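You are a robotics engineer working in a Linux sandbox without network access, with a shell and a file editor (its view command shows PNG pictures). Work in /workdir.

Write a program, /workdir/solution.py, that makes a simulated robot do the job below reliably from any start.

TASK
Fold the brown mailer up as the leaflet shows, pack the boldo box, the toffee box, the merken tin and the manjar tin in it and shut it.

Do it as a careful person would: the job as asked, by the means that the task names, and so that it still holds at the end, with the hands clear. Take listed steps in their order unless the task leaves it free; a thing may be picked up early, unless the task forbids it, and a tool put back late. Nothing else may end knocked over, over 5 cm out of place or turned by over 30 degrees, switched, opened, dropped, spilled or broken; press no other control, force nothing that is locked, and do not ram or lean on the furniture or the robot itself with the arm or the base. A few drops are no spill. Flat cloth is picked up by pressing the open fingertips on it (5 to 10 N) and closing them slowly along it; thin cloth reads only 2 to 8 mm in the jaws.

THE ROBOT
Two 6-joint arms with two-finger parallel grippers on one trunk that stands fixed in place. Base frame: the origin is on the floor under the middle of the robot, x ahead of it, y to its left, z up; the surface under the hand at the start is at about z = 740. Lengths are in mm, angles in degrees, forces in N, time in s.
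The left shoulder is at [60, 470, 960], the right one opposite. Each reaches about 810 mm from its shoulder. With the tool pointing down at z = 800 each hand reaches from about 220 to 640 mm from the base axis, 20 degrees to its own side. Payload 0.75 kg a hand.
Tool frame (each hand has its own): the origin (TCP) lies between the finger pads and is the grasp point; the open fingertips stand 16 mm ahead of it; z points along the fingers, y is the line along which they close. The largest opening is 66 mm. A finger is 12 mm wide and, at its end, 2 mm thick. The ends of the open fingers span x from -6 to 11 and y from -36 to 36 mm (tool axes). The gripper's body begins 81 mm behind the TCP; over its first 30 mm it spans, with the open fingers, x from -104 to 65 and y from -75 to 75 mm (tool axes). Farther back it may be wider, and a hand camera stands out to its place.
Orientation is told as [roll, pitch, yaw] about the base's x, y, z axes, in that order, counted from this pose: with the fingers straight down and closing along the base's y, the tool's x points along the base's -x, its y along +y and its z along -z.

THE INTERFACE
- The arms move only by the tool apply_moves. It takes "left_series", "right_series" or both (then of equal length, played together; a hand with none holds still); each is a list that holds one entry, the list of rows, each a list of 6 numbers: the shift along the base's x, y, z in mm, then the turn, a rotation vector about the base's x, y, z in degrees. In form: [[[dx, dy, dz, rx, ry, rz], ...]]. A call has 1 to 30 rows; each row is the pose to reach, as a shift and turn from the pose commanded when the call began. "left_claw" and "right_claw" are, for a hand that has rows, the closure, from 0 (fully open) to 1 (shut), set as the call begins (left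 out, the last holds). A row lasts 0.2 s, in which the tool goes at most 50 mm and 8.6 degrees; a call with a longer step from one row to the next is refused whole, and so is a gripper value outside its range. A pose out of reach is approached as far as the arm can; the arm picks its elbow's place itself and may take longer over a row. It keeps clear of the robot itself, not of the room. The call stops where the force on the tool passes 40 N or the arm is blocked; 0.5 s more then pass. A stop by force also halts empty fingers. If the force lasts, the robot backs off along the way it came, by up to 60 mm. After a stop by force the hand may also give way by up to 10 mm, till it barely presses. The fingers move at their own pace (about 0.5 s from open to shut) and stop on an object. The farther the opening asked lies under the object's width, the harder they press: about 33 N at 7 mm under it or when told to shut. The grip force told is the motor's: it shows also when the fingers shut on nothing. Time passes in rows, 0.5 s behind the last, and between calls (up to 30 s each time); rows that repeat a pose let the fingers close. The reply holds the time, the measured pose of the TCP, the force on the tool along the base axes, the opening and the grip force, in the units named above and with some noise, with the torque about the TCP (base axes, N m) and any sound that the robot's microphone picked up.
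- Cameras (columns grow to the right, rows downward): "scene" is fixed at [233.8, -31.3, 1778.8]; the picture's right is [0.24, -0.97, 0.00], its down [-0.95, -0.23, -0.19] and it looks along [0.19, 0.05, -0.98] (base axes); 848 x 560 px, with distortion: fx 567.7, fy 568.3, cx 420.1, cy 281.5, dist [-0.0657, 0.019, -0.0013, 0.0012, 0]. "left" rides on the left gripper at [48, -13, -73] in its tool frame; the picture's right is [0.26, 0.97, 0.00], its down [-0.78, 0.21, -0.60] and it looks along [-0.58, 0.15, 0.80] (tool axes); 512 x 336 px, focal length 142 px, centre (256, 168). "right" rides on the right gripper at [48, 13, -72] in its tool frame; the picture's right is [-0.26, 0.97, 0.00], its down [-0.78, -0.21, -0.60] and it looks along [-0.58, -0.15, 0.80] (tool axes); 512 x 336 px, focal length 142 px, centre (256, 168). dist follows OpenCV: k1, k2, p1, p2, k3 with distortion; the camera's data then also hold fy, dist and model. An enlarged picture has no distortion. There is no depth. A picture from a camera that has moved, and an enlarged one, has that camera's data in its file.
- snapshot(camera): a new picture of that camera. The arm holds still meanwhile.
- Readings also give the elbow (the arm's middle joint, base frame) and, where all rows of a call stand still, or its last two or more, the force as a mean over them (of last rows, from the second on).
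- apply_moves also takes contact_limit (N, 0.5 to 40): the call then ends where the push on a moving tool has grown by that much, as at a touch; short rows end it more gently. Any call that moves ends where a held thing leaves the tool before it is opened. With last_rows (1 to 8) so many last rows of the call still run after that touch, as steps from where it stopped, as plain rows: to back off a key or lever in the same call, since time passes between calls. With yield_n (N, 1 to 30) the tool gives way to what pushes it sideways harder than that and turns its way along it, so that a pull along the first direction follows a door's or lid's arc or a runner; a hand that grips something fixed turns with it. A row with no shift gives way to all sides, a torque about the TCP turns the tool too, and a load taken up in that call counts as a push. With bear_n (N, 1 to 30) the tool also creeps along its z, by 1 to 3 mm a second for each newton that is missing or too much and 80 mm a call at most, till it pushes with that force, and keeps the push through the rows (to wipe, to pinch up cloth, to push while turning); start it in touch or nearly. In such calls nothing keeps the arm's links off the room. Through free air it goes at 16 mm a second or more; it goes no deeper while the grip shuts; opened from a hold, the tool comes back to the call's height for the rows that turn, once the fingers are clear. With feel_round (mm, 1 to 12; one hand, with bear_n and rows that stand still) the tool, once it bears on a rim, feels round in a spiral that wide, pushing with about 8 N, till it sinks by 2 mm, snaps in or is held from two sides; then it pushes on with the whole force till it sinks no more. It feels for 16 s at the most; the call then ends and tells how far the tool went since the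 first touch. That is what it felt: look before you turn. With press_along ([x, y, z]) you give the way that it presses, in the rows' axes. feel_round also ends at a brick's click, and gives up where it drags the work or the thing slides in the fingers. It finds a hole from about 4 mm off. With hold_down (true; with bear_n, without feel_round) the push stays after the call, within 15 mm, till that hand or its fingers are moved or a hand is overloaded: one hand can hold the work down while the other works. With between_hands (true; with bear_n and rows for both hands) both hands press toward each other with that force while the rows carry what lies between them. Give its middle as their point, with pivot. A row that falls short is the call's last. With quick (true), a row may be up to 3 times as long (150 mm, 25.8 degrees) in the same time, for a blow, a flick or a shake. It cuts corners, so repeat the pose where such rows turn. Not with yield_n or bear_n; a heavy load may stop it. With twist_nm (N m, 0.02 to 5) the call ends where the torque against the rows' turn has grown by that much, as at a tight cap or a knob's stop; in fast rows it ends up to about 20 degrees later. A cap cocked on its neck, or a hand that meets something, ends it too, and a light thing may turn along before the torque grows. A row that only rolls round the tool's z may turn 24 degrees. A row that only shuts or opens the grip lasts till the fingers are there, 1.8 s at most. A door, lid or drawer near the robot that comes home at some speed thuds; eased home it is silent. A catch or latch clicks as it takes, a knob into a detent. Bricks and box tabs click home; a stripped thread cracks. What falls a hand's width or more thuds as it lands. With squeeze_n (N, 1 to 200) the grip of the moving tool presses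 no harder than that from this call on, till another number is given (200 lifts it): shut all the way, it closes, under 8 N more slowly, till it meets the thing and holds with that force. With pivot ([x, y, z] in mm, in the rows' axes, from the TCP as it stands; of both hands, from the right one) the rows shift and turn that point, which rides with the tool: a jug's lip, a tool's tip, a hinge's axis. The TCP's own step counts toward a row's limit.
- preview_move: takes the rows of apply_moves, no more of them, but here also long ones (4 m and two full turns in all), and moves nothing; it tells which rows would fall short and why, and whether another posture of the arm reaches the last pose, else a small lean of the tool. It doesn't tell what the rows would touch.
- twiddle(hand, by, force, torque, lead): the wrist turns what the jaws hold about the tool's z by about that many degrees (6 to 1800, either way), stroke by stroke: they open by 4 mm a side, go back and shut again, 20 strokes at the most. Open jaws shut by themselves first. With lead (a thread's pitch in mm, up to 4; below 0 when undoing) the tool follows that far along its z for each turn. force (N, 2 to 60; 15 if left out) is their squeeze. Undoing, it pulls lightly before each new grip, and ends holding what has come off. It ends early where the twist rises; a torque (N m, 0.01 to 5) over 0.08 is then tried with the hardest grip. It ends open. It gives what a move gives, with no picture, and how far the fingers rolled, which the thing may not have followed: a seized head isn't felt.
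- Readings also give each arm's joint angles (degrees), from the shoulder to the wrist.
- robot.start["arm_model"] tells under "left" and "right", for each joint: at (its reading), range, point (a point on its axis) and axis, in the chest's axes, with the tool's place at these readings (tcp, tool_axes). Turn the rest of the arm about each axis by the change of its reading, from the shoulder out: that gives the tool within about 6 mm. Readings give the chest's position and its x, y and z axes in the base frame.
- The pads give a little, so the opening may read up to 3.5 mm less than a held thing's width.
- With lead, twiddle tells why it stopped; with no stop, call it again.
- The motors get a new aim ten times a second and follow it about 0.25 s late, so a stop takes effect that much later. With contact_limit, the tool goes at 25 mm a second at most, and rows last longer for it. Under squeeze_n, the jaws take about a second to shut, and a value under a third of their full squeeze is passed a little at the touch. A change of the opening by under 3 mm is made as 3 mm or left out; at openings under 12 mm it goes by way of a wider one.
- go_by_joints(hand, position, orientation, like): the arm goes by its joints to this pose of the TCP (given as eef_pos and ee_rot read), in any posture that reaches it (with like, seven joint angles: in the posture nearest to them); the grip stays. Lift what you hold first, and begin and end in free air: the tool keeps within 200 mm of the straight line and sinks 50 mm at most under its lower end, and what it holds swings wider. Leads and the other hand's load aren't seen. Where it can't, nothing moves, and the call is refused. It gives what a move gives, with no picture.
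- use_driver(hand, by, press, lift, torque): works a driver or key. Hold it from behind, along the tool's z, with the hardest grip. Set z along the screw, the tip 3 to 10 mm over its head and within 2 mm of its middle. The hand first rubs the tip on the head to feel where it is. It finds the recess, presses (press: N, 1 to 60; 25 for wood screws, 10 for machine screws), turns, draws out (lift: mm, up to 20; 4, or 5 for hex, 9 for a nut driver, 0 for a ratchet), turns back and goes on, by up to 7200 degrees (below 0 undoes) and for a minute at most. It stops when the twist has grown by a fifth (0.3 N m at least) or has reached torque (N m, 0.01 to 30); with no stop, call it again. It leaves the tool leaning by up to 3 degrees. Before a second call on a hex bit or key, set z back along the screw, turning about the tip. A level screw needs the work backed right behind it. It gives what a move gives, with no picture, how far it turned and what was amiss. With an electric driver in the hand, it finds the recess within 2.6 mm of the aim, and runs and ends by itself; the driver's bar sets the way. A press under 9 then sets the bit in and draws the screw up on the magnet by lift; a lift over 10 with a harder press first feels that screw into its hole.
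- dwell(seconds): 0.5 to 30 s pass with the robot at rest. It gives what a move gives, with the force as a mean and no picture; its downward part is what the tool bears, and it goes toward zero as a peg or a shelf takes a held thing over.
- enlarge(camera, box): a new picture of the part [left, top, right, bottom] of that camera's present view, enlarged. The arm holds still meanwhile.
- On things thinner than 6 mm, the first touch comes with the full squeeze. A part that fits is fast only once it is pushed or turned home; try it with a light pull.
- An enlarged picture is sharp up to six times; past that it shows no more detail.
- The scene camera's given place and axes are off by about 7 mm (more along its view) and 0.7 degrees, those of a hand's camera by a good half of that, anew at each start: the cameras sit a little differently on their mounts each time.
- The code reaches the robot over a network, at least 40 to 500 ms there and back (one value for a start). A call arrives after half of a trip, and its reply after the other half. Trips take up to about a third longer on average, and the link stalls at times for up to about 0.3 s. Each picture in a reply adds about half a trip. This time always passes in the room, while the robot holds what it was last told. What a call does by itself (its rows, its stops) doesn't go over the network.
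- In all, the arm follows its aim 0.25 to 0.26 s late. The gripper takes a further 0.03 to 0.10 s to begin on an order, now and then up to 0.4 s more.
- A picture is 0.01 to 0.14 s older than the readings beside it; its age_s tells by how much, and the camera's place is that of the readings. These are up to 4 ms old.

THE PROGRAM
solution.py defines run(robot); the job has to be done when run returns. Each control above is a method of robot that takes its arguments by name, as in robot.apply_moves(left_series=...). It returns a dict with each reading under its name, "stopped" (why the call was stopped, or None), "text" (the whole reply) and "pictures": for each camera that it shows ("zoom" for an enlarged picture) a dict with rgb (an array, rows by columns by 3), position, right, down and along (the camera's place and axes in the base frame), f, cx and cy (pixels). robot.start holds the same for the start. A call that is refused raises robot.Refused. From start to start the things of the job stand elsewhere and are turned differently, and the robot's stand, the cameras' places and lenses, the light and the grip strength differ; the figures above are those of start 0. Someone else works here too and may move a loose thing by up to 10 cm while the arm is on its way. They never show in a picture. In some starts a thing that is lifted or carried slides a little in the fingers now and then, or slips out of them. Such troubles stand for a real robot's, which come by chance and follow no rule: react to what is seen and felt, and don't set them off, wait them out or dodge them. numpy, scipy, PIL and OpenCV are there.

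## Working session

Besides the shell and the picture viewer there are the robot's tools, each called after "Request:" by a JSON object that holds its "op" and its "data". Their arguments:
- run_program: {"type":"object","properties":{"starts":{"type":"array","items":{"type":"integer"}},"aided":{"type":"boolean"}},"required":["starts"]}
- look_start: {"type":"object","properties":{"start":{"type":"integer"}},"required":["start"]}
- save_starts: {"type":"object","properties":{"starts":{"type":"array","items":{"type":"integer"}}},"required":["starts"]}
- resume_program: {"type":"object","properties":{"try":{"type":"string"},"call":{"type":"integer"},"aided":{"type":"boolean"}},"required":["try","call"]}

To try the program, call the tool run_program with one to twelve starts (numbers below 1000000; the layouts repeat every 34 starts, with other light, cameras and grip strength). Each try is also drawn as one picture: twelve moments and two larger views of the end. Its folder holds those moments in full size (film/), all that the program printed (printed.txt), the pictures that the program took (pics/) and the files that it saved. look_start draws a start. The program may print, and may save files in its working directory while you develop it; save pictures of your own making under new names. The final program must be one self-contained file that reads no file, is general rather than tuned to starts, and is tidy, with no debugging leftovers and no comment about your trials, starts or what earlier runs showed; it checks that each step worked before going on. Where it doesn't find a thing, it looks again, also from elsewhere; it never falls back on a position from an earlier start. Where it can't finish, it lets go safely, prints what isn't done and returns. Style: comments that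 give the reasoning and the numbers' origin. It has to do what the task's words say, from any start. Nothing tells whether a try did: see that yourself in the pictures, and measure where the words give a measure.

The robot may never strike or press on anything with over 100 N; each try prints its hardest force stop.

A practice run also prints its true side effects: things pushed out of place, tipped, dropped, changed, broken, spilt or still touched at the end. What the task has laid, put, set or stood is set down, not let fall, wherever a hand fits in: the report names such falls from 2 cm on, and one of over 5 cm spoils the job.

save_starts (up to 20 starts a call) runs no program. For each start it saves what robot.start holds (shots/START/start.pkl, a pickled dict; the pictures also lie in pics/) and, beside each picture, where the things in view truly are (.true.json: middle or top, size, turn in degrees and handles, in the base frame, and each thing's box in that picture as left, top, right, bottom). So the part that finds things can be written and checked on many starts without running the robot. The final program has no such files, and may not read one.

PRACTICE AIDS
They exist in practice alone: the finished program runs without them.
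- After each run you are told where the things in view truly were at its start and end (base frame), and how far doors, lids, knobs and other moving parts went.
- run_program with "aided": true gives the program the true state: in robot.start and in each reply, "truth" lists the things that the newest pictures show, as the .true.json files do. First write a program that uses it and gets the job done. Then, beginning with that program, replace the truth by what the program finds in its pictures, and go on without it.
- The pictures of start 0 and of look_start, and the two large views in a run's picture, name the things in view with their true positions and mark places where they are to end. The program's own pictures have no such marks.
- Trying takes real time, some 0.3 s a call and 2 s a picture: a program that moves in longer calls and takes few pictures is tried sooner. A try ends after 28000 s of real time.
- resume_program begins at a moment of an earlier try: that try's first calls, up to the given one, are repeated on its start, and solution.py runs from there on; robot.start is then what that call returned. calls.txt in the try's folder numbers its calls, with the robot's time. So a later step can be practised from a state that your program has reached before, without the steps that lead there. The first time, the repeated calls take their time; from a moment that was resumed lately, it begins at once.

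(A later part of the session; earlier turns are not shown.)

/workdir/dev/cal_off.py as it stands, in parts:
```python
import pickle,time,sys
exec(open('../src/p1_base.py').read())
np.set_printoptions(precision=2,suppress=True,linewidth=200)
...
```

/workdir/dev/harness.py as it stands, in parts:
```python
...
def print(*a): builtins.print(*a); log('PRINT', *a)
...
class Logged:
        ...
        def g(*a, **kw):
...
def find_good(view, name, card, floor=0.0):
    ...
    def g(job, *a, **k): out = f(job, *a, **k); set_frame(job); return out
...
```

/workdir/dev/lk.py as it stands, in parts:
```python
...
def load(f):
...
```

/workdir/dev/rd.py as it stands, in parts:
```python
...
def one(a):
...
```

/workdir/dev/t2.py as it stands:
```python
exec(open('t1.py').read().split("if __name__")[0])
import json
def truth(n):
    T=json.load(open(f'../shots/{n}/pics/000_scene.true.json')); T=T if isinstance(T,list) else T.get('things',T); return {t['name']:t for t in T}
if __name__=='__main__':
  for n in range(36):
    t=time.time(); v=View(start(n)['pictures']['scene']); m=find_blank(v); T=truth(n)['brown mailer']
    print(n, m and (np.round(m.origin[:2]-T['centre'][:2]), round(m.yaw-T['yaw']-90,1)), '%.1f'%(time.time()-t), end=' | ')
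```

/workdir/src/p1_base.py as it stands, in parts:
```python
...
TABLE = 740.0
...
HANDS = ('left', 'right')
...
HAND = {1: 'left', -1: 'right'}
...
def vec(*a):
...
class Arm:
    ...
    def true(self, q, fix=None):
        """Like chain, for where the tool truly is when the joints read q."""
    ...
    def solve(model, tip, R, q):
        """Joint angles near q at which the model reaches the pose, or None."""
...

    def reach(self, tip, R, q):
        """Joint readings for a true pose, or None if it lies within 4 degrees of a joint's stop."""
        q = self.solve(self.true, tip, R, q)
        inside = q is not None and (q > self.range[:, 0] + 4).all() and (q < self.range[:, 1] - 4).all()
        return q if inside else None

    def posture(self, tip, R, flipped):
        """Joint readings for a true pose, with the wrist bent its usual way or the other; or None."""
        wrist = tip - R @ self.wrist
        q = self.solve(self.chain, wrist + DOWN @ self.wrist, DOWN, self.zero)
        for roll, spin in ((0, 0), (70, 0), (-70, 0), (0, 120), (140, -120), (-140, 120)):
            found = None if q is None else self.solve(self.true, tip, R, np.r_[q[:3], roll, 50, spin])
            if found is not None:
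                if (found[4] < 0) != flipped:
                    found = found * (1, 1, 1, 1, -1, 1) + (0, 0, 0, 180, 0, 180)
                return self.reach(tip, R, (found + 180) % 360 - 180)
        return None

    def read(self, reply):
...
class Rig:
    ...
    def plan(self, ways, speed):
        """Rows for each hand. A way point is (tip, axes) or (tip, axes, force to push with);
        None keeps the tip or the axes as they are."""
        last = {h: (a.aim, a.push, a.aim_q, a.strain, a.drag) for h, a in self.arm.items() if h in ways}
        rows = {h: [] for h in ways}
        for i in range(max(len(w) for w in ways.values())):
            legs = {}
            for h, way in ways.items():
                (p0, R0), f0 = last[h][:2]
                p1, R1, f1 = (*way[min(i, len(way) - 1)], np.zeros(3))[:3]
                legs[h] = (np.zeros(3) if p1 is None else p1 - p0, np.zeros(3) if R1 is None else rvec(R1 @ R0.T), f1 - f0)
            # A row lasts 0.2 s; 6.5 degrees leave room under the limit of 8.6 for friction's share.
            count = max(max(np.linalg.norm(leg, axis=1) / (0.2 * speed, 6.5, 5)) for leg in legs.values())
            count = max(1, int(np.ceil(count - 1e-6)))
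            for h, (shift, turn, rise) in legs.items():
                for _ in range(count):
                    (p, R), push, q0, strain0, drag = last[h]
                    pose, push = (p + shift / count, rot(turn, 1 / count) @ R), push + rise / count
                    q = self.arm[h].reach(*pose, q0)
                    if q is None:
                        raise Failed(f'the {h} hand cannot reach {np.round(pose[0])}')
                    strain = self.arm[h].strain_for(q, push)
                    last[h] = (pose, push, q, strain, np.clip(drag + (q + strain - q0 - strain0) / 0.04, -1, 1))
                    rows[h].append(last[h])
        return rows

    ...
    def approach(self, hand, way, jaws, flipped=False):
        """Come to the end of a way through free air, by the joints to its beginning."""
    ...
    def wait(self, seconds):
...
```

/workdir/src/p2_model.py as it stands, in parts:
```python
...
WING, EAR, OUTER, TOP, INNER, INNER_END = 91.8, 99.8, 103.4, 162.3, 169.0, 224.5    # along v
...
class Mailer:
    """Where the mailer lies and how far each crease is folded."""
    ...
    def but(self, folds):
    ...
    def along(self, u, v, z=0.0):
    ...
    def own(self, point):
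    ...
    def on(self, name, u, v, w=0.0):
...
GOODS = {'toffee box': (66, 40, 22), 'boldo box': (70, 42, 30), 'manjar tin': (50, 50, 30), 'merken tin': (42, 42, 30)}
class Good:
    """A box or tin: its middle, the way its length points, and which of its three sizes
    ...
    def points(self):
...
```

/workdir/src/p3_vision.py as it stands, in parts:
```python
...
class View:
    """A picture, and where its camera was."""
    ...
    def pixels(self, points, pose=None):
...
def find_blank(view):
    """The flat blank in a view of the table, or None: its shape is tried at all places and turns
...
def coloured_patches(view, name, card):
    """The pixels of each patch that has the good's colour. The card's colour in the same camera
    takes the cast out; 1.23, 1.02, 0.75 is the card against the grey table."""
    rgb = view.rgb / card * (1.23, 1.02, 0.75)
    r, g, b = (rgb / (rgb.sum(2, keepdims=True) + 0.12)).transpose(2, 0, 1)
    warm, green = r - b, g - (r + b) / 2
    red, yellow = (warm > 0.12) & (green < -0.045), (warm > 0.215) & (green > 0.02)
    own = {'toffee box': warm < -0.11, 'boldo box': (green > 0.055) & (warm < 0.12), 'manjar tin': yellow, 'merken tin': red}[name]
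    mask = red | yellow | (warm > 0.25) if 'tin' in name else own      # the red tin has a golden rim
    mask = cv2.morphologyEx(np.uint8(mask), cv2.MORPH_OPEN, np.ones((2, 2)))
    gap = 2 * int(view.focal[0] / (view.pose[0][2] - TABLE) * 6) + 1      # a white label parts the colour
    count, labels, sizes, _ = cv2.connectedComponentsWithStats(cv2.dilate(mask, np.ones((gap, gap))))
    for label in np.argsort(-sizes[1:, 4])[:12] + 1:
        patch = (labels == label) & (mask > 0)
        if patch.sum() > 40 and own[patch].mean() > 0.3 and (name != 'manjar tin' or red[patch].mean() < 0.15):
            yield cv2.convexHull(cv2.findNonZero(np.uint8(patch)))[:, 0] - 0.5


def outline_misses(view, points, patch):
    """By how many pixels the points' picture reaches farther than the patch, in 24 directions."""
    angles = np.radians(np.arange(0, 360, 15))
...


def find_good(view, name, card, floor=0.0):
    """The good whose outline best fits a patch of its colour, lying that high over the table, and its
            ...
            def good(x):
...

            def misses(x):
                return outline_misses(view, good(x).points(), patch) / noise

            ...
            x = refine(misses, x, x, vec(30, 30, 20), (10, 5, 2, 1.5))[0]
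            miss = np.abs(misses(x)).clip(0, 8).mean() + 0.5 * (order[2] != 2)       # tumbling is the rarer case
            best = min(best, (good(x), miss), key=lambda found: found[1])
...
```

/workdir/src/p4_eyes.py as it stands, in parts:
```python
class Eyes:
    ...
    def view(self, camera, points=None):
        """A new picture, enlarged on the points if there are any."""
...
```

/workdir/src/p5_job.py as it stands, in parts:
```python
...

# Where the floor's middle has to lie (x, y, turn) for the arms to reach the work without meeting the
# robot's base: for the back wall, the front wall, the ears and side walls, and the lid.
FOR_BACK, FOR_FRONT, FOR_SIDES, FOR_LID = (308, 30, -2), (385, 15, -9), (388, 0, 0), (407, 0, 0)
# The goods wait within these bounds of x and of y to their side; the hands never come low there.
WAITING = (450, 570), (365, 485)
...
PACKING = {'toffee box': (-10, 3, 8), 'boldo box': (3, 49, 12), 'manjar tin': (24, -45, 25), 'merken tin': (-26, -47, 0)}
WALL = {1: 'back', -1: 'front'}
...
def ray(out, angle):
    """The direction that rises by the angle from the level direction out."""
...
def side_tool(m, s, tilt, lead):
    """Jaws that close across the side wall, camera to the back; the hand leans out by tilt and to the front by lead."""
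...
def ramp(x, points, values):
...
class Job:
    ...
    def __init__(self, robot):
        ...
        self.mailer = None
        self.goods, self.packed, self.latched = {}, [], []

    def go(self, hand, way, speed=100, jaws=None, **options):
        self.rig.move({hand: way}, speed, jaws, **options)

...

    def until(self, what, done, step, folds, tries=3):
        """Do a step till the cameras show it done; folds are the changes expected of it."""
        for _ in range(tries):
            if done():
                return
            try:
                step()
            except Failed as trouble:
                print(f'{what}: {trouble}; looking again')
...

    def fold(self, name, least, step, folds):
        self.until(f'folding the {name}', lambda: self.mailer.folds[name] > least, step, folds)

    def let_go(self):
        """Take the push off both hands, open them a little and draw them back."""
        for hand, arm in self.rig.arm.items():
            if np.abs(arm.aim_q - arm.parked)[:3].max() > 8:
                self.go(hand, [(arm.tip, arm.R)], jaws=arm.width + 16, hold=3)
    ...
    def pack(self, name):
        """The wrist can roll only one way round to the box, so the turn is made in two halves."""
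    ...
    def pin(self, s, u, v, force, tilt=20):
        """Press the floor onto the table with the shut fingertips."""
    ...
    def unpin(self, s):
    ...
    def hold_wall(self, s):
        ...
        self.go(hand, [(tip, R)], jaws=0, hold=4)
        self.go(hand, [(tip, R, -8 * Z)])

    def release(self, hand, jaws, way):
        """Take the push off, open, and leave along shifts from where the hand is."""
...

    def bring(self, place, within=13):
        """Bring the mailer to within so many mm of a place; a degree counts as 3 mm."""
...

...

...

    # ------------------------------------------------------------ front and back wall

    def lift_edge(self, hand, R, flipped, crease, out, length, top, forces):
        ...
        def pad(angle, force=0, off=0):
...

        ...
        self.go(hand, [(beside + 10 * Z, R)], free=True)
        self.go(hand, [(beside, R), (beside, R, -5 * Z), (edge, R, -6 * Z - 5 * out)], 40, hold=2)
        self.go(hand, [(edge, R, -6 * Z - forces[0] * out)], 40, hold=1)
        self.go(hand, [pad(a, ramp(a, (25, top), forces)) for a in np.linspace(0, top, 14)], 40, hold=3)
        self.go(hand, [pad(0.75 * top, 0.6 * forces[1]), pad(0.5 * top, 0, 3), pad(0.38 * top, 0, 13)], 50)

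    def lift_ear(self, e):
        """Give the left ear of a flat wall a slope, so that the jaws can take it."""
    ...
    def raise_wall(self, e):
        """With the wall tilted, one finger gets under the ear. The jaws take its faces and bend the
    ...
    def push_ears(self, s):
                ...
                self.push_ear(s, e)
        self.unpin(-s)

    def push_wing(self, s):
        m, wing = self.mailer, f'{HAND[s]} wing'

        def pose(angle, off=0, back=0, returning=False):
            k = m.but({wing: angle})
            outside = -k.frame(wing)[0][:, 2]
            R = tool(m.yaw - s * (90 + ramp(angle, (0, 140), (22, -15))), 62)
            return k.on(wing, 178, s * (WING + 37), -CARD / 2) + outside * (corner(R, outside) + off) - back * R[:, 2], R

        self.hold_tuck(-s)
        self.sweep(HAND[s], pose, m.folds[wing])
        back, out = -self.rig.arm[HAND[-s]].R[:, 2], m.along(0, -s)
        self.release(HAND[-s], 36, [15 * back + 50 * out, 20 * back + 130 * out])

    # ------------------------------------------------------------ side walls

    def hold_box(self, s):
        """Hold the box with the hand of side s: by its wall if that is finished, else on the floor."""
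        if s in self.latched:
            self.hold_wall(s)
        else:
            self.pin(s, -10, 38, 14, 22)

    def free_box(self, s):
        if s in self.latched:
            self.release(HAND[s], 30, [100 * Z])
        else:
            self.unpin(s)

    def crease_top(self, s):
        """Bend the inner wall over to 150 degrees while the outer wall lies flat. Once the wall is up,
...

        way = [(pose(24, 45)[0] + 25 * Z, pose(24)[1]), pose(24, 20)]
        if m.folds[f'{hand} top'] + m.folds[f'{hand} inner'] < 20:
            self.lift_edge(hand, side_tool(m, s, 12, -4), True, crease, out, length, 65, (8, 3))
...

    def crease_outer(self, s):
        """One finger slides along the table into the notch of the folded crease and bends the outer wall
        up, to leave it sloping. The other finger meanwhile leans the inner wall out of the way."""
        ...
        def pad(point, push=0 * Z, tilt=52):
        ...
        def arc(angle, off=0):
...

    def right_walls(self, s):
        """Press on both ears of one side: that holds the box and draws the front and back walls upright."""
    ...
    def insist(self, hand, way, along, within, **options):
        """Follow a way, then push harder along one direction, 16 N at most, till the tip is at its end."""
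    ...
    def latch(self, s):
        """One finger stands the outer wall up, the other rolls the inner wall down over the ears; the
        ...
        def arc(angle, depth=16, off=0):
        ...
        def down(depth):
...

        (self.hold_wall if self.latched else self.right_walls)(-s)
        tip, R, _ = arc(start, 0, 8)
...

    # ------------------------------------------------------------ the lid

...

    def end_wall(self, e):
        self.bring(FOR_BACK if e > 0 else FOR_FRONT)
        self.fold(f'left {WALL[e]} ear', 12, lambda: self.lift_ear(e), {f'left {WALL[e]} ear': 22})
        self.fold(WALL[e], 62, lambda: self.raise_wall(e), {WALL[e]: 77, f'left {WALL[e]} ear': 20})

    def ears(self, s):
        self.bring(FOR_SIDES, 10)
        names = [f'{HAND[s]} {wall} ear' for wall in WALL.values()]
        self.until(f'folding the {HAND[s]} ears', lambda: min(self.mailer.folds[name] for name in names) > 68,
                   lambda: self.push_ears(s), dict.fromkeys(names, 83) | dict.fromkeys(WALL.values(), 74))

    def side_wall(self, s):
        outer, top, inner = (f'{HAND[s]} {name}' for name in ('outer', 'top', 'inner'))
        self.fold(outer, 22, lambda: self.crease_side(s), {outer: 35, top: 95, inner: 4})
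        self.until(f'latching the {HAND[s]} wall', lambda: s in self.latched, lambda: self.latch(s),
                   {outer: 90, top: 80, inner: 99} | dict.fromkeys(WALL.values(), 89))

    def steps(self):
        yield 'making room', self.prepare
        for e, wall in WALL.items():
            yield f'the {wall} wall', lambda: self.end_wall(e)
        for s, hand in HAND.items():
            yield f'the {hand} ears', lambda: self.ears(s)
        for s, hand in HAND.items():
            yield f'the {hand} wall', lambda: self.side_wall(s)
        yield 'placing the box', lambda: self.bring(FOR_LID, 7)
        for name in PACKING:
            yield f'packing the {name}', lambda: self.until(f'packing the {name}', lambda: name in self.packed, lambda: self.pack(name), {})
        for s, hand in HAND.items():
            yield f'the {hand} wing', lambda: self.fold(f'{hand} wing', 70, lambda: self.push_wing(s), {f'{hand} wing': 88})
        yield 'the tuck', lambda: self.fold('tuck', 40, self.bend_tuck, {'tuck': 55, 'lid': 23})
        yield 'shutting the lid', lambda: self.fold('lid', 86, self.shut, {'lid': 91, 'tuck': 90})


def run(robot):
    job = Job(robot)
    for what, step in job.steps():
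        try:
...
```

```bash
cd /workdir && python3 - <<'EOF'
p='src/p1_base.py'; s=open(p).read()
s=s.replace('''    def reach(self, tip, R, q):
        """Joint readings for a true pose, or None if it lies within 4 degrees of a joint's stop."""
        q = self.solve(self.true, tip, R, q)
        inside = q is not None and (q > self.range[:, 0] + 4).all() and (q < self.range[:, 1] - 4).all()
''','''    def reach(self, tip, R, q, margin):
        """Joint readings for a true pose, or None if it lies within so many degrees of a joint's stop."""
        q = self.solve(self.true, tip, R, q)
        inside = q is not None and (q > self.range[:, 0] + margin).all() and (q < self.range[:, 1] - margin).all()
''')
s=s.replace("return self.reach(tip, R, (found + 180) % 360 - 180)","return self.reach(tip, R, (found + 180) % 360 - 180, 4)")
s=s.replace("q = self.arm[h].reach(*pose, q0)","q = self.arm[h].reach(*pose, q0, 1)")
open(p,'w').write(s)

p='src/p5_job.py'; s=open(p).read()
s=s.replace('''        self.goods, self.packed, self.latched = {}, [], []

    def go(self, hand, way, speed=100, jaws=None, **options):
''','''        self.goods, self.packed = {}, []
        self.tabs = {1: 0, -1: 0}       # of each side wall, how many have clicked
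        self.working = 'left'

    def go(self, hand, way, speed=100, jaws=None, **options):
        self.working = hand
''')
s=s.replace('''    def until(self, what, done, step, folds, tries=3):
        """Do a step till the cameras show it done; folds are the changes expected of it."""
        for _ in range(tries):
            if done():
                return
            try:
                step()
''','''    def until(self, what, done, step, folds, place=None, tries=4):
        """Do a step, with the mailer at its place, till the cameras show it done; folds are the changes
        expected of it."""
        for _ in range(tries):
            if done():
                return
            if place:
                self.bring(place)
            try:
                step()
''')
s=s.replace('''    def fold(self, name, least, step, folds):
        self.until(f'folding the {name}', lambda: self.mailer.folds[name] > least, step, folds)

    def let_go(self):
        """Take the push off both hands, open them a little and draw them back."""
        for hand, arm in self.rig.arm.items():
''','''    def fold(self, name, least, step, folds, place):
        self.until(f'folding the {name}', lambda: self.mailer.folds[name] > least, step, folds, place)

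    def let_go(self):
        """Take the push off both hands, open them a little and draw them back, the holding one last."""
        for hand in sorted(HANDS, key=lambda hand: hand != self.working):
            arm = self.rig.arm[hand]
''')
s=s.replace("self.go(hand, [(tip, R, -8 * Z)])\n\n    def release","self.go(hand, [(tip, R, -14 * Z)])\n\n    def release")
# bring: tolerances belong to the places
s=s.replace('''# Where the floor's middle has to lie (x, y, turn) for the arms to reach the work without meeting the
# robot's base: for the back wall, the front wall, the ears and side walls, and the lid.
FOR_BACK, FOR_FRONT, FOR_SIDES, FOR_LID = (308, 30, -2), (385, 15, -9), (388, 0, 0), (407, 0, 0)
''','''# Where the floor's middle has to lie (x, y, turn, tolerance) for the arms to reach the work without
# meeting the robot's base: for the back wall, the front wall, the ears and side walls, and the lid.
FOR_BACK, FOR_FRONT, FOR_SIDES, FOR_LID = (308, 30, -2, 13), (385, 15, -9, 13), (388, 0, 0, 10), (407, 0, 0, 8)
''')
old=s[s.index("    def bring(self, place, within=13):"):s.index("    # ------------------------------------------------------------ front and back wall")]
s=s.replace(old,'''    def bring(self, place):
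        """Bring the mailer to a place; a degree counts as 3 mm. If it resists, twice the tolerance will do."""
        def miss():
            return np.abs(vec(1, 1, 3) * (vec(*self.mailer.origin[:2], self.mailer.yaw) - place[:3])).max() / place[3]

        def slide():
            goal = Mailer((*place[:2], TABLE), place[2], self.mailer.folds)
            (self.shift if goal.folds['front'] > 55 else self.drag)(goal)
            self.mailer = goal

        try:
            self.until('moving the mailer', lambda: miss() < 1, slide, {})
        except Failed:
            if miss() > 2:
                raise

''')
old=s[s.index("        self.go(hand, [(beside, R), (beside, R, -5 * Z), (edge"):s.index("        self.go(hand, [pad(0.75 * top")]
s=s.replace(old,'''        self.go(hand, [(beside, R), (beside, R, -5 * Z), (edge, R, -6 * Z - 5 * out)], 40, hold=2)
        # The pad sticks on the table; it slides on to the edge only while the push on the table fades.
        self.go(hand, [(edge, R, -down * Z - forces[0] * out) for down in (6, 5, 4, 3, 2, 1)], 40, hold=1)
        self.go(hand, [pad(a, ramp(a, (25, top), forces)) for a in np.r_[0, 1, 2, 3.5, np.linspace(5, top, 13)]], 40, hold=3)
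''')
old=s[s.index("    def hold_box(self, s):"):s.index("    def crease_top(self, s):")]
s=s.replace(old,'')
s=s.replace('''        way = [(pose(24, 45)[0] + 25 * Z, pose(24)[1]), pose(24, 20)]
''','''        self.pin(-s, -10, 38, 14, 22)
        way = [(pose(24, 45)[0] + 25 * Z, pose(24)[1]), pose(24, 20)]
''')
old=s[s.index("\n    def crease_outer(self, s):"):s.index("    def right_walls(self, s):")]
s=s.replace(old,'''        self.unpin(-s)

    def crease_outer(self, s):
        """Take the standing inner wall by its faces and lift the outer wall by it, to leave that sloping.
        At a lean of 27 degrees the hand comes near the other one."""
        m, hand, out = self.mailer, HAND[s], self.mailer.along(0, s)
        outer, top, inner = (f'{hand} {name}' for name in ('outer', 'top', 'inner'))
        start, bent = m.folds[outer], m.folds[top] + m.folds[inner]

        def pose(angle, force=0, back=0):
            tilt = max(-27, 90 - angle - bent)
            k, R = m.but({outer: angle, top: 90 - tilt - angle, inner: 0}), side_tool(m, s, tilt, 0)
            return k.on(inner, -15, s * (TOP + 32)) - back * R[:, 2], R, force * ray(out, angle + 90)

        self.pin(-s, -10, 38, 14, 22)
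        self.rig.approach(hand, [pose(start, 0, 100), pose(start, 0, 45)], 40)
        self.go(hand, [pose(start)], 80, free=True)
        self.go(hand, [pose(start)], jaws=0, hold=4)
        self.go(hand, [pose(angle, 5) for angle in np.linspace(start, 52, 9)], 40)
        self.rig.wait(20)
        self.go(hand, [pose(angle) for angle in np.linspace(52, 31, 4)], 40)
        self.release(hand, 30, [-50 * pose(31)[1][:, 2], 90 * Z])
        self.unpin(-s)

    def stands(self, s):
        """A side wall stays upright only on its tabs."""
        return self.mailer.folds[f'{HAND[s]} outer'] > 82

''')
old=s[s.index("        (self.hold_wall if self.latched else self.right_walls)(-s)"):s.index("    # ------------------------------------------------------------ the lid")]
s=s.replace(old,'''        # Upright, the wrist comes near its stop.
        lean = next((tilt for tilt in (-1, 1, 3, 5) if arm.posture(*pad(down(46), tilt, 24)[:2], True) is not None), 7)
        (self.hold_wall if self.stands(-s) else self.right_walls)(-s)
        if self.stands(s):
            self.rig.approach(hand, [pad(down(-70), 12, 34), pad(down(-15), 8, 34)], 34, True)
        else:
            self.tabs[s] = 0
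            tip, R, _ = arc(start, 0, 8)
            self.rig.approach(hand, [(tip + 50 * out + 70 * Z, R), (tip + 42 * out + 8 * Z, R), (tip + 20 * out + 5 * Z, R)], 44, True)
            self.go(hand, [arc(start, 0, 6), arc(start, 17, 4)], 40)
            self.insist(hand, [arc(angle) for angle in np.linspace(start, 89, 8)], out, 1.5)
            self.insist(hand, [pad(down(20), lean + 9, 44, out * (out @ arm.push))], out, 0.8)
            self.go(hand, [pad(down(34), lean + 4, 40)], 40, 40, hold=2)
        self.insist(hand, [pad(down(46), lean, 34)], Z, 2, jaws=34, hold=2)
        self.go(hand, [pad(down(46), lean, 24)], 40, 24, hold=3)
        self.go(hand, [pad(down(46), lean, 9)], 40, 0, hold=16)
        for force in (12, 18, 24, 28):
            if self.tabs[s] + self.rig.clicks - clicks < 2:
                self.go(hand, [(None, None, -force * Z)], 40, hold=10)
        self.tabs[s] += self.rig.clicks - clicks
        self.go(hand, [(arm.tip, arm.R)], 40, arm.width + 16, hold=3)
        self.go(hand, [(arm.tip + 60 * Z, side_tool(m, s, lean + 3, -16)), (arm.tip + m.along(-20, 20 * s, 100), side_tool(m, s, 15, -16))], 60)
        if self.stands(-s):
            self.release(HAND[-s], 30, [100 * Z])
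        else:
            other = self.rig.arm[HAND[-s]]
            self.go(HAND[-s], [(other.tip, other.R), (other.tip - 25 * out + 12 * Z, None), (other.tip - 90 * out + 60 * Z, None)], 60)

''')
old=s[s.index("    def end_wall(self, e):"):s.index("\n\ndef run(robot):")]
s=s.replace(old,'''    def end_wall(self, e):
        place, ear = FOR_BACK if e > 0 else FOR_FRONT, f'left {WALL[e]} ear'
        self.fold(ear, 12, lambda: self.lift_ear(e), {ear: 22}, place)
        self.fold(WALL[e], 62, lambda: self.raise_wall(e), {WALL[e]: 77, ear: 20}, place)

    def ears(self, s):
        names = [f'{HAND[s]} {wall} ear' for wall in WALL.values()]
        self.until(f'folding the {HAND[s]} ears', lambda: min(self.mailer.folds[name] for name in names) > 68,
                   lambda: self.push_ears(s), dict.fromkeys(names, 83) | dict.fromkeys(WALL.values(), 74), FOR_SIDES)

    def side_wall(self, s):
        outer, top, inner = (f'{HAND[s]} {name}' for name in ('outer', 'top', 'inner'))
        self.until(f'folding the {inner} wall', lambda: self.mailer.folds[top] + self.mailer.folds[inner] > 70,
                   lambda: self.crease_top(s), {top: 80, inner: 3}, FOR_SIDES)
        self.fold(outer, 20, lambda: self.crease_outer(s), {outer: 30, top: 75}, FOR_SIDES)
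        upright = {outer: 90, top: 81, inner: 98} | {f'{HAND[s]} {wall} ear': 89 for wall in WALL.values()} | dict.fromkeys(WALL.values(), 88)
        self.until(f'latching the {HAND[s]} wall', lambda: self.stands(s) and self.tabs[s] > 1, lambda: self.latch(s), upright, FOR_SIDES)

    def steps(self):
        yield 'making room', self.prepare
        for e, wall in WALL.items():
            yield f'the {wall} wall', lambda: self.end_wall(e)
        for s, hand in HAND.items():
            yield f'the {hand} ears', lambda: self.ears(s)
        for s, hand in HAND.items():
            yield f'the {hand} wall', lambda: self.side_wall(s)
        for name in PACKING:
            yield f'packing the {name}', lambda: self.until(f'packing the {name}', lambda: name in self.packed, lambda: self.pack(name), {}, FOR_LID)
        for s, hand in HAND.items():
            yield f'the {hand} wing', lambda: self.fold(f'{hand} wing', 70, lambda: self.push_wing(s), {f'{hand} wing': 88}, FOR_LID)
        yield 'the tuck', lambda: self.fold('tuck', 40, self.bend_tuck, {'tuck': 55, 'lid': 23}, FOR_LID)
        yield 'shutting the lid', lambda: self.fold('lid', 86, self.shut, {'lid': 91, 'tuck': 90}, FOR_LID)
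''')
open(p,'w').write(s)
EOF
cd dev; python3 mk.py "SNAP=('crease_outer','latch','shut','bend_tuck')" LIMIT=3000 && timeout 200 python3 dry.py 0 2>&1 | tail -30
```

```text
The mailer is folded, packed and shut.
0 {'swing': 275, 'snapshot': 39, 'enlarge': 84, 'move': 302, 'dwell': 17} rows 1929
   raise_wall/tilt_wall:1238 l {'base': -3, 'rail/table': 4}
   end_wall/raise_wall:1270 l {'base': -3, 'rail/table': -2}
   raise_wall/tilt_wall:1242 l {'rail/table': 4}
   end_wall/raise_wall:1262 l {'base': 0}
   end_wall/raise_wall:1263 l {'base': -1}
   push_ear/sweep:1281 r {'base': -7}
   push_ear/sweep:1282 r {'base': -11}
   push_ear/sweep:1283 r {'base': -4}
   crease_top/pin:1116(swing) l {'rail/tuck': -4}
   crease_outer/pin:1116(swing) l {'rail/tuck': -4}
   bend_tuck:1470 l {'base': -6}
```

```bash
cd /workdir && sed -i 's/self.pin(-s, -10, 38, 14, 22)/self.pin(-s, -22, 38, 14, 22)/' src/p5_job.py && cd dev && python3 mk.py "SNAP=('crease_outer','latch','shut','bend_tuck')" LIMIT=3000 && FULL=1 timeout 400 python3 dry.py 0 2>&1 | tail -50 | grep -v "raise_wall\|tilt_wall"; python3 mk.py "SNAP=('crease_outer','latch','shut','bend_tuck')" LIMIT=3000 resume=090_start0:'left wall'
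```

```text
The mailer is folded, packed and shut.
0 {'swing': 275, 'snapshot': 39, 'enlarge': 84, 'move': 302, 'dwell': 17} rows 1929
   bring/drag:1156 l {'cube/left wing': -15}
   bring/drag:1156 r {'cube/right wing': 5}
   bring/drag:1162 r {'cube/right wing': 5}
   push_ear/sweep:1283 r {'rail/right wing': 4, 'base': -4}
   push_ear/sweep:1281 r {'base': -7}
   push_ear/sweep:1282 r {'base': -11}
   side_wall/latch:1430 l {'rail/left inner': 2}
   side_wall/latch:1431 l {'rail/left inner': 5}
   side_wall/latch:1432 l {'rail/left inner': 2}
   side_wall/latch:1437 l {'rail/left inner': 2}
   crease_top/pin:1116 l {'rail/lid': 4, 'rail/left wing': 4}
   crease_top/pin:1117 l {'rail/lid': 4, 'rail/left wing': 4}
   crease_top/unpin:1121 l {'rail/lid': 4, 'rail/left wing': 4}
   crease_outer/pin:1116 l {'rail/left wing': 4, 'rail/lid': 4}
   crease_outer/pin:1117 l {'rail/lid': 4, 'rail/left wing': 4}
   crease_outer/unpin:1121 l {'rail/lid': 4, 'rail/left wing': 4}
   side_wall/latch:1427 r {'cube/right wing': 4}
   side_wall/latch:1428 r {'cube/right wing': 4, 'cube/lid': 6}
   side_wall/latch:1429 r {'cube/lid': 4, 'cube/right wing': 4}
   side_wall/latch:1430 r {'cube/lid': 3, 'cube/right wing': 3, 'rail/right inner': 2}
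   side_wall/latch:1431 r {'rail/right inner': 5, 'cube/lid': 3, 'cube/right wing': 3}
   side_wall/latch:1432 r {'rail/right inner': 2, 'cube/right wing': 3}
   side_wall/latch:1437 r {'rail/right inner': 2, 'cube/right wing': 3}
   side_wall/latch:1438 r {'cube/right wing': 4}
   bend_tuck:1470 l {'base': -6}
   shut:1507 l {'cube/lid': 1}
   shut:1509 l {'cube/lid': -10, 'cube/left wing': 1}
   shut:1512 l {'cube/lid': -10, 'cube/left wing': 1}
   shut:1512 r {'cube/tuck': -14, 'rail/tuck': -22, 'motor/tuck': 3}
   shut:1513 l {'cube/lid': -10, 'cube/left wing': 1}
   shut:1513 r {'rail/lid': -6, 'rail/tuck': -23, 'motor/tuck': 2}
   shut:1516 r {'rail/lid': -33, 'rail/tuck': -23, 'motor/tuck': -9}
   shut:1518 r {'rail/lid': -33, 'rail/tuck': -16, 'motor/tuck': -9, 'cube/tuck': 0}
resume 090_start0 call 414 the left wall
```

```bash
cd /workdir; grep -h GOOD runs/090_*/log.txt | grep hand | sed 's/array//g; s/  */ /g' | cut -c1-150; cat dev/lk.py
```

```text
[43] GOOD toffee box hand (([571.3, 122.4, 751. ]), 6, (0, 1, 2)) miss 1.6 true [574.4 125.6 751. ] 5 tilt 0 
[55] GOOD boldo box hand (([338.9, 375.7, 755. ]), 151, (0, 1, 2)) miss 1.3 true [336.7 378.1 755. ] 151 tilt 0 
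[62] GOOD boldo box hand (([343. , 427.2, 755. ]), 152, (0, 1, 2)) miss 1.5 true [341.9 429.2 755. ] 153 tilt 0 
[65] GOOD boldo box hand (([343.2, 428. , 755. ]), 153, (0, 1, 2)) miss 1.3 true [341.9 429.2 755. ] 153 tilt 0 
[77] GOOD manjar tin hand None miss 5.0 true [ 620.3 -204.8 755. ] 128 tilt 0 
[89] GOOD merken tin hand (([ 475.4, -245.8, 755. ]), 139, (0, 1, 2)) miss 4.7 true [ 475.9 -250.9 755. ] -120 tilt 0 
[50] GOOD toffee box hand (([395.9, 304.7, 751. ]), 104, (0, 1, 2)) miss 1.4 true [393.9 306.2 751. ] 103 tilt 0 
[62] GOOD boldo box hand (([332.1, 415.6, 755. ]), 44, (0, 1, 2)) miss 1.3 true [331.4 414.5 755. ] 42 tilt 0 
[74] GOOD manjar tin hand None miss 5.0 true [ 531. -282.5 755. ] 155 tilt 0 
[85] GOOD merken tin hand (([ 426.6, -279.4, 755. ]), 165, (0, 1, 2)) miss 4.2 true [ 425. -282. 755.] 101 tilt 0 
[50] GOOD toffee box hand (([558.9, 158.1, 751. ]), 59, (0, 1, 2)) miss 0.9 true [558.2 159.3 751. ] 59 tilt 0 
[53] GOOD toffee box hand (([558.8, 157.6, 751. ]), 59, (0, 1, 2)) miss 1.2 true [558.2 159.3 751. ] 59 tilt 0 
[65] GOOD boldo box hand (([414.2, 264.2, 755. ]), 6, (0, 1, 2)) miss 1.1 true [413.2 263.2 755. ] -174 tilt 0 
[68] GOOD boldo box hand (([413.7, 263.9, 755. ]), 7, (0, 1, 2)) miss 1.0 true [413.2 263.2 755. ] -174 tilt 0 
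[80] GOOD merken tin hand (([ 308.8, -297.3, 755. ]), 159, (0, 1, 2)) miss 1.6 true [ 308.4 -298.8 755. ] -153 tilt 0 
[50] GOOD toffee box hand (([394.5, 343.6, 751. ]), 166, (0, 1, 2)) miss 1.3 true [391.3 344.3 751. ] 165 tilt 0 
[62] GOOD boldo box hand (([612.7, 294.4, 755. ]), 83, (0, 1, 2)) miss 1.0 true [612.6 294.2 755. ] 83 tilt 0 
[74] GOOD manjar tin hand (([ 524.6, -254.7, 755. ]), 157, (0, 1, 2)) miss 1.8 true [ 522.7 -256.6 755. ] -177 tilt 0 
[85] GOOD merken tin hand (([ 437.5, -318.2, 755. ]), 198, (0, 1, 2)) miss 1.8 true [ 437.7 -320.4 755. ] -36 tilt 0 
import pickle, glob, sys, time, numpy as np
exec(''.join(open(f).read() for f in sorted(glob.glob('/workdir/src/p*.py'))))
np.set_printoptions(precision=1, suppress=True, linewidth=200)
def load(f):
    d=pickle.load(open(f,'rb')); d['views']=[View(dict(p,rgb=cv2.imdecode(b,1)),pose) for p,b,pose in d['views']]
    for k in ('guess','true'):
        if 'look' in f and d[k]: d[k]=Mailer(*d[k])
    return d
def draw(v,ms,size=(640,420),poses=None):
    im=np.ascontiguousarray(np.uint8(v.rgb.clip(0,255)))
    for k,(m,c) in enumerate(ms):
        pose=poses[k] if poses and poses[k] else v.pose
        P=v.pixels(m.outline(pose[0])[m.shows(pose[0]),0],pose)
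        for p in P: cv2.circle(im,tuple(np.int32(p*8)),12,c,-1,cv2.LINE_AA,3)
    k=min(size[0]/im.shape[1],size[1]/im.shape[0]); im=cv2.resize(im,None,fx=k,fy=k,interpolation=cv2.INTER_AREA); out=np.zeros((size[1],size[0],3),'u1'); out[:im.shape[0],:im.shape[1]]=im
    return out
if __name__=='__main__':
    rows=[]
    for c in sys.argv[2:]:
        d=load(glob.glob(f'/workdir/runs/{sys.argv[1]}*/look_{int(c):04d}.pkl')[0]); rows.append(np.hstack([draw(v,[(d['true'] or d['guess'],(0,255,0))]) for v in d['views']]))
    cv2.imwrite('/workdir/tmp/v.png',np.vstack(rows)[...,::-1])
```

```bash
cd /workdir/dev; cat > gd.py <<'EOF'
"""gd.py RUNGLOB [pic]: find_good on recorded views"""
exec(open('/workdir/dev/lk.py').read().split("if __name__")[0])
import os
tiles=[]; E=[]
for f in sorted(sum((glob.glob(f'/workdir/runs/{g}*/good_*.pkl') for g in sys.argv[1].split(',')),[])):
    d=load(f); v=d['views'][0]; far=v.pose[0][2]>1400
    if far!=bool(os.environ.get('FAR')) or not d['true'] or os.environ.get('ONLY','') not in d['name']: continue
    t0=time.time(); g,miss=find_good(v,d['name'],d['card'],d['floor']); true=Good(d['name'],d['true'][0],d['true'][1])
    e=g and (g.centre-true.centre)[:2]; bad=g is None or miss>2.5 or np.linalg.norm(e)>4
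    if g is not None: E.append(np.r_[e,miss])
    if bad or not os.environ.get('Q'): print(f[14:-4],f'{miss:.1f}',e,g and ('' if g.round else f'{(g.yaw-true.yaw+90)%180-90:.0f}'),g and 'T'*(g.order[2]!=2),f'{time.time()-t0:.1f}s','' if d['true'][3] else 'stale')
    if bad or not os.environ.get('Q'):
        P=v.pixels(true.points()); c=(P.min(0)+P.max(0))/2; r=max(np.ptp(P,axis=0))*0.9; k=150/r; M=np.float32([[k,0,150-k*c[0]],[0,k,150-k*c[1]]])
        im=cv2.warpAffine(np.uint8(v.rgb.clip(0,255)),M,(300,300))
        for patch in coloured_patches(v,d['name'],d['card']): cv2.polylines(im,[np.int32((patch-c)*k+150)],True,(255,0,255))
        cv2.polylines(im,[cv2.convexHull(np.int32((P-c)*k+150))],True,(0,255,0)); tiles.append(im)
print('n',len(E),'rms',np.sqrt(np.mean(np.square(E),0)),'max',np.abs(E).max(0))
tiles=tiles[:15]; tiles+=[np.zeros((300,300,3),'u1')]*(-len(tiles)%5)
if tiles: cv2.imwrite('/workdir/tmp/v.png',np.vstack([np.hstack(tiles[i:i+5]) for i in range(0,len(tiles),5)])[...,::-1])
EOF
ONLY=tin timeout 200 python3 gd.py 089,090
```

```text
089_start0/good_man_0067 5.0 None None None 0.0s 
089_start0/good_mer_0079 5.0 None None None 0.0s 
089_start23/good_man_0074 1.8 [0.9 0.8]   0.0s 
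089_start23/good_man_0081 4.8 [-3.5  4.3] -60 T 0.0s 
089_start23/good_man_0084 5.0 None None None 0.0s 
089_start23/good_mer_0095 1.8 [-0.2  2.2]   0.0s 
090_start0/good_man_0077 5.0 None None None 0.0s 
090_start0/good_mer_0089 4.7 [-0.6  5.1]   0.0s 
090_start14/good_man_0074 5.0 None None None 0.0s 
090_start14/good_mer_0085 4.2 [1.6 2.6]   0.0s 
090_start20/good_mer_0080 1.6 [0.4 1.6]   0.0s 
090_start23/good_man_0074 1.8 [1.9 1.9]   0.0s 
090_start23/good_mer_0085 1.8 [-0.2  2.2]   0.0s 
n 8 rms [1.6 2.9 3.1] max [3.5 5.1 4.8]
```

View /workdir/tmp/v.png

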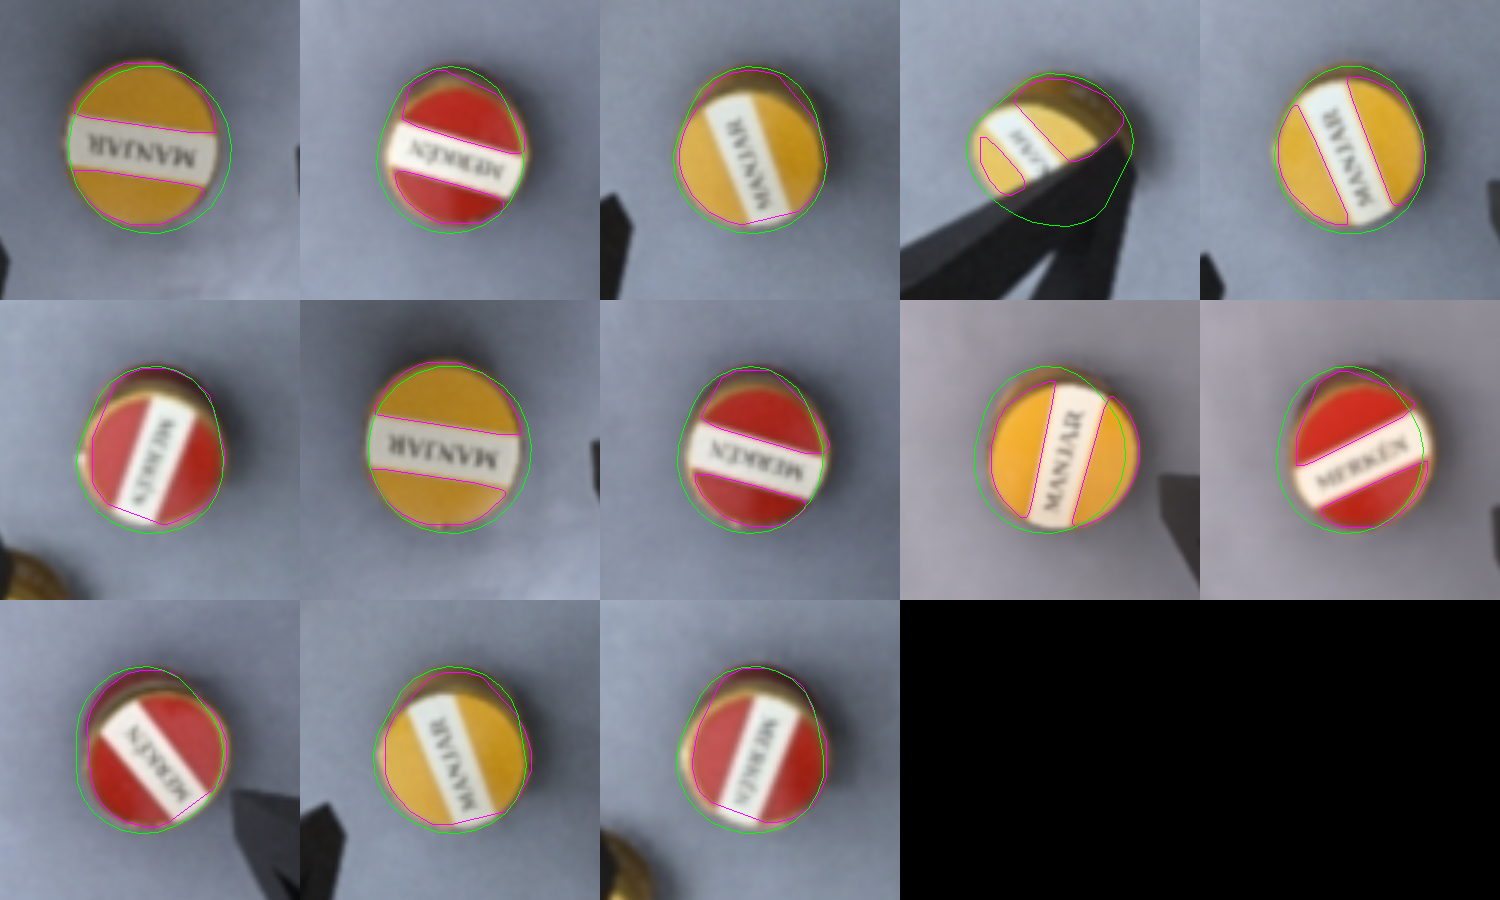

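```bash
cd /workdir && python3 - <<'EOF'
p='src/p3_vision.py'; s=open(p).read()
old=s[s.index("    gap = 2 * int(view.focal[0] / (view.pose[0][2] - TABLE) * 6)"):s.index("def outline_misses")]
s=s.replace(old,'''    for bridge in (5, 10):      # a white label, up to 15 mm wide, parts the colour
        gap = 2 * int(view.focal[0] / (view.pose[0][2] - TABLE - 30) * bridge) + 1
        count, labels, sizes, _ = cv2.connectedComponentsWithStats(cv2.dilate(mask, np.ones((gap, gap))))
        for label in np.argsort(-sizes[1:, 4])[:12] + 1:
            patch = (labels == label) & (mask > 0)
            if patch.sum() > 40 and own[patch].mean() > 0.3 and (name != 'manjar tin' or red[patch].mean() < 0.15):
                yield cv2.convexHull(cv2.findNonZero(np.uint8(patch)))[:, 0] - 0.5


''')
open(p,'w').write(s)
EOF
cd dev; Q=1 timeout 200 python3 gd.py 089,090; Q=1 FAR=1 timeout 200 python3 gd.py 089,090 | tail -8;  timeout 500 python3 t6.py
```

```text
089_start0/good_man_0067 1.7 [-1.6  4.2]   0.1s 
089_start23/good_man_0081 3.7 [2.2 1. ]   0.0s 
089_start23/good_man_0084 2.5 [1.5 1.3]   0.1s 
090_start0/good_tof_0043 1.6 [-3.1 -3.2] 1  0.0s 
090_start14/good_man_0074 2.0 [2.6 4.1]   0.1s 
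n 29 rms [1.7 2.1 1.7] max [3.6 4.2 3.7]
090_start14/good_man_0003 3.5 [-1.8  3.3] 25 T 0.1s 
090_start14/good_mer_0003 2.7 [1.2 0.3]   0.1s 
090_start20/good_bol_0003 2.1 [ 1.5 -6.7] -0  0.1s 
090_start20/good_man_0003 2.8 [-8.1  2.7] 7 T 0.1s 
090_start20/good_tof_0003 2.4 [-2.  -5.9] -1  0.1s 
090_start23/good_man_0003 3.2 [-0.7  1.9]   0.1s 
090_start23/good_mer_0003 2.5 [-1.6  2.3]   0.1s 
n 24 rms [2.5 2.6 2.3] max [8.1 6.7 3.5]Traceback (most recent call last):
  File "/workdir/dev/t6.py", line 1, in <module>
    exec(open('t2.py').read().split("if __name__=='__main__':\n  for n")[0])
    ~~~~^^^^^^^^^^^^^^^^^^^^^^^^^^^^^^^^^^^^^^^^^^^^^^^^^^^^^^^^^^^^^^^^^^^^
  File "<string>", line 1, in <module>
  File "<string>", line 2, in <module>
  File "/workdir/dev/vis0.py", line 1, in <module>
    from an1 import *
ModuleNotFoundError: No module named 'an1'
```

```bash
cd /workdir && python3 - <<'EOF'
p='src/p3_vision.py'; s=open(p).read()
old=s[s.index("def outline_misses"):s.index("def find_good")]
s=s.replace(old,'''def outline_misses(view, good, patch):
    """By how many pixels the good's picture reaches farther than the patch, in 24 directions. A standing
    tin's side is often too dark to show its colour, so anything from its lid to all of it will do."""
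    angles = np.radians(np.arange(0, 360, 15))
    directions = np.array([np.cos(angles), np.sin(angles)])
    reach = view.pixels(good.points()) @ directions - (patch @ directions).max(0)
    whole = reach.max(0)
    return np.clip(0, reach[1::2].max(0), whole) if good.round else whole


''')
s=s.replace("return outline_misses(view, good(x).points(), patch) / noise","return outline_misses(view, good(x), patch) / noise")
open(p,'w').write(s)
EOF
cd dev; Q=1 timeout 200 python3 gd.py 089,090; Q=1 FAR=1 timeout 200 python3 gd.py 089,090 | tail -8; cat > t6.py <<'EOF'
exec(open('off.py').read()); import json,time,os
np.set_printoptions(precision=0)
for n in range(36):
    v=View(start(n)['pictures']['scene']); m=find_blank(v); T={t['name']:t for t in json.load(open(f'/workdir/shots/{n}/pics/000_scene.true.json'))['things']}; t=time.time()
    if m is None or 'brown mailer' not in T: continue
    off=m.origin[:2]-T['brown mailer']['centre'][:2]; o=[]
    for name in GOODS:
        g,miss=find_good(v,name,v.card)
        o.append('   -   ' if g is None else f'{miss:.1f}:?' if name not in T else f"{miss:.1f}:{np.linalg.norm(g.centre[:2]-off-T[name]['centre'][:2]):.0f}"+(f"/{(g.yaw-T[name]['yaw']+90)%180-90:.0f}" if 'box' in name else '')+'T'*(g.order[2]!=2))
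    print(n,*o,end=' |' if n%2==0 else '\n')
EOF
timeout 500 python3 t6.py
```

```text
089_start0/good_man_0067 1.7 [-1.6  4.2]   0.1s 
089_start23/good_man_0081 2.7 [-4.  6.]   0.0s 
090_start0/good_mer_0089 1.0 [-1.6  3.7]   0.0s 
090_start0/good_tof_0043 1.6 [-3.1 -3.2] 1  0.0s 
090_start14/good_man_0074 0.9 [1.  4.5]   0.0s 
090_start23/good_mer_0085 0.9 [-2.9  3.2]   0.0s 
n 29 rms [2.  2.5 1.3] max [4.  6.  2.7]
090_start14/good_man_0003 0.8 [-2.7  3.6]   0.1s 
090_start20/good_bol_0003 2.1 [ 1.5 -6.7] -0  0.1s 
090_start20/good_man_0003 0.5 [-7.5  3.3]   0.1s 
090_start20/good_mer_0003 0.9 [-4.3  2.8]   0.1s 
090_start20/good_tof_0003 2.4 [-2.  -5.9] -1  0.1s 
090_start23/good_man_0003 0.7 [-4.8  2.9]   0.1s 
090_start23/good_mer_0003 0.7 [-3.5  4.4]   0.1s 
n 24 rms [3.1 3.  1.4] max [7.5 6.7 2.4]
0 1.4:3/1 1.3:7/-1 0.3:2 1.3:1 |1    -    1.6:5/1 1.0:2 1.4:6
2 1.9:3/-1 1.5:1/1 0.8:2 0.7:1 |3 2.0:9/-3T 3.9:9/-2T    -    0.9:4
4    -    4.4:7/-3T    -    0.6:6 |5 1.7:1/-0    -    0.4:3    -   
6 4.1:14/-28T    -    0.4:12 0.7:11 |7 2.8:1/-1 4.3:13/-13T 0.3:3 2.6:8
9 3.4:12/8T 1.1:3/-1 2.0:7    -   
10 1.7:2/0 1.7:4/2T 0.9:8 0.8:5 |11 2.2:2/-1    -    1.0:2 1.3:2
12 1.6:4/0 4.1:11/17T 4.6:16    -    |13 1.6:3/1 3.3:3/5    -       -   
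14    -       -    0.8:5 3.6:2 |15 1.9:2/-0    -    0.8:7    -   
16 3.8:877/33 1.3:5/-1 0.9:3 2.6:8 |17 3.7:14/3T 2.1:9/-2T 2.3:5    -   
18 1.4:5/1 1.6:3/0 3.0:3 0.6:2 |19 4.5:7/-7T 2.5:2/2 1.3:2 3.3:3
20 2.4:6/0    -    0.6:7 1.0:3 |21 1.6:3/-0 3.3:9/1T 1.4:3 2.0:0
22 2.7:9/0 2.1:17/-1T 1.4:6 1.0:6 |23 3.0:5/-1    -    0.8:9 1.3:8
24    -    2.1:7/-3T 3.4:2 1.6:2 |25 2.2:8/3T 2.3:10/4T 0.7:5 1.0:5
26 1.4:2/-1 2.0:6/2T 0.9:3 0.4:5 |27 1.5:2/-1 3.3:4/-0 0.6:6 0.5:7
28 1.6:1/5 2.5:6/-2T 0.5:2 1.5:5 |29 1.7:2/-0 3.1:3/1    -    0.9:3
30    -       -    0.8:2 0.4:4 |31 2.2:8/-3 2.4:12/-5 0.5:3 0.5:3
32 1.9:4/3 2.9:9/1T 3.2:0 0.7:5 |33 1.6:2/-0 1.8:3/-2 1.6:2 1.7:5
34 1.7:1/1    -    0.5:0 1.1:3 |35    -    1.4:8/2T 1.1:5 1.1:4
```

```bash
cd /workdir && python3 - <<'EOF'
p='src/p3_vision.py'; s=open(p).read()
s=s.replace("    return np.clip(0, reach[1::2].max(0), whole) if good.round else whole","    return 0.6 * np.clip(0, reach[1::2].max(0), whole) + 0.4 * whole if good.round else whole")
s=s.replace("tin's side is often too dark to show its colour, so anything from its lid to all of it will do.","tin's side is often too dark to show its colour, so a miss within the side counts for less.")
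s=s.replace("+ 0.5 * (order[2] != 2)","+ 0.8 * (order[2] != 2)")
open(p,'w').write(s)
EOF
cd dev; Q=1 timeout 200 python3 gd.py 089,090;  python3 mk.py "SNAP=('crease_outer','latch','shut','bend_tuck')" LIMIT=3000
```

```text
089_start0/good_man_0067 1.7 [-1.6  4.2]   0.0s 
089_start23/good_man_0081 3.1 [-0.7  4.8]   0.0s 
090_start0/good_tof_0043 1.6 [-3.1 -3.2] 1  0.0s 
090_start14/good_man_0074 1.3 [1.3 4.3]   0.0s 
n 29 rms [1.7 2.4 1.4] max [3.6 4.8 3.1]
```

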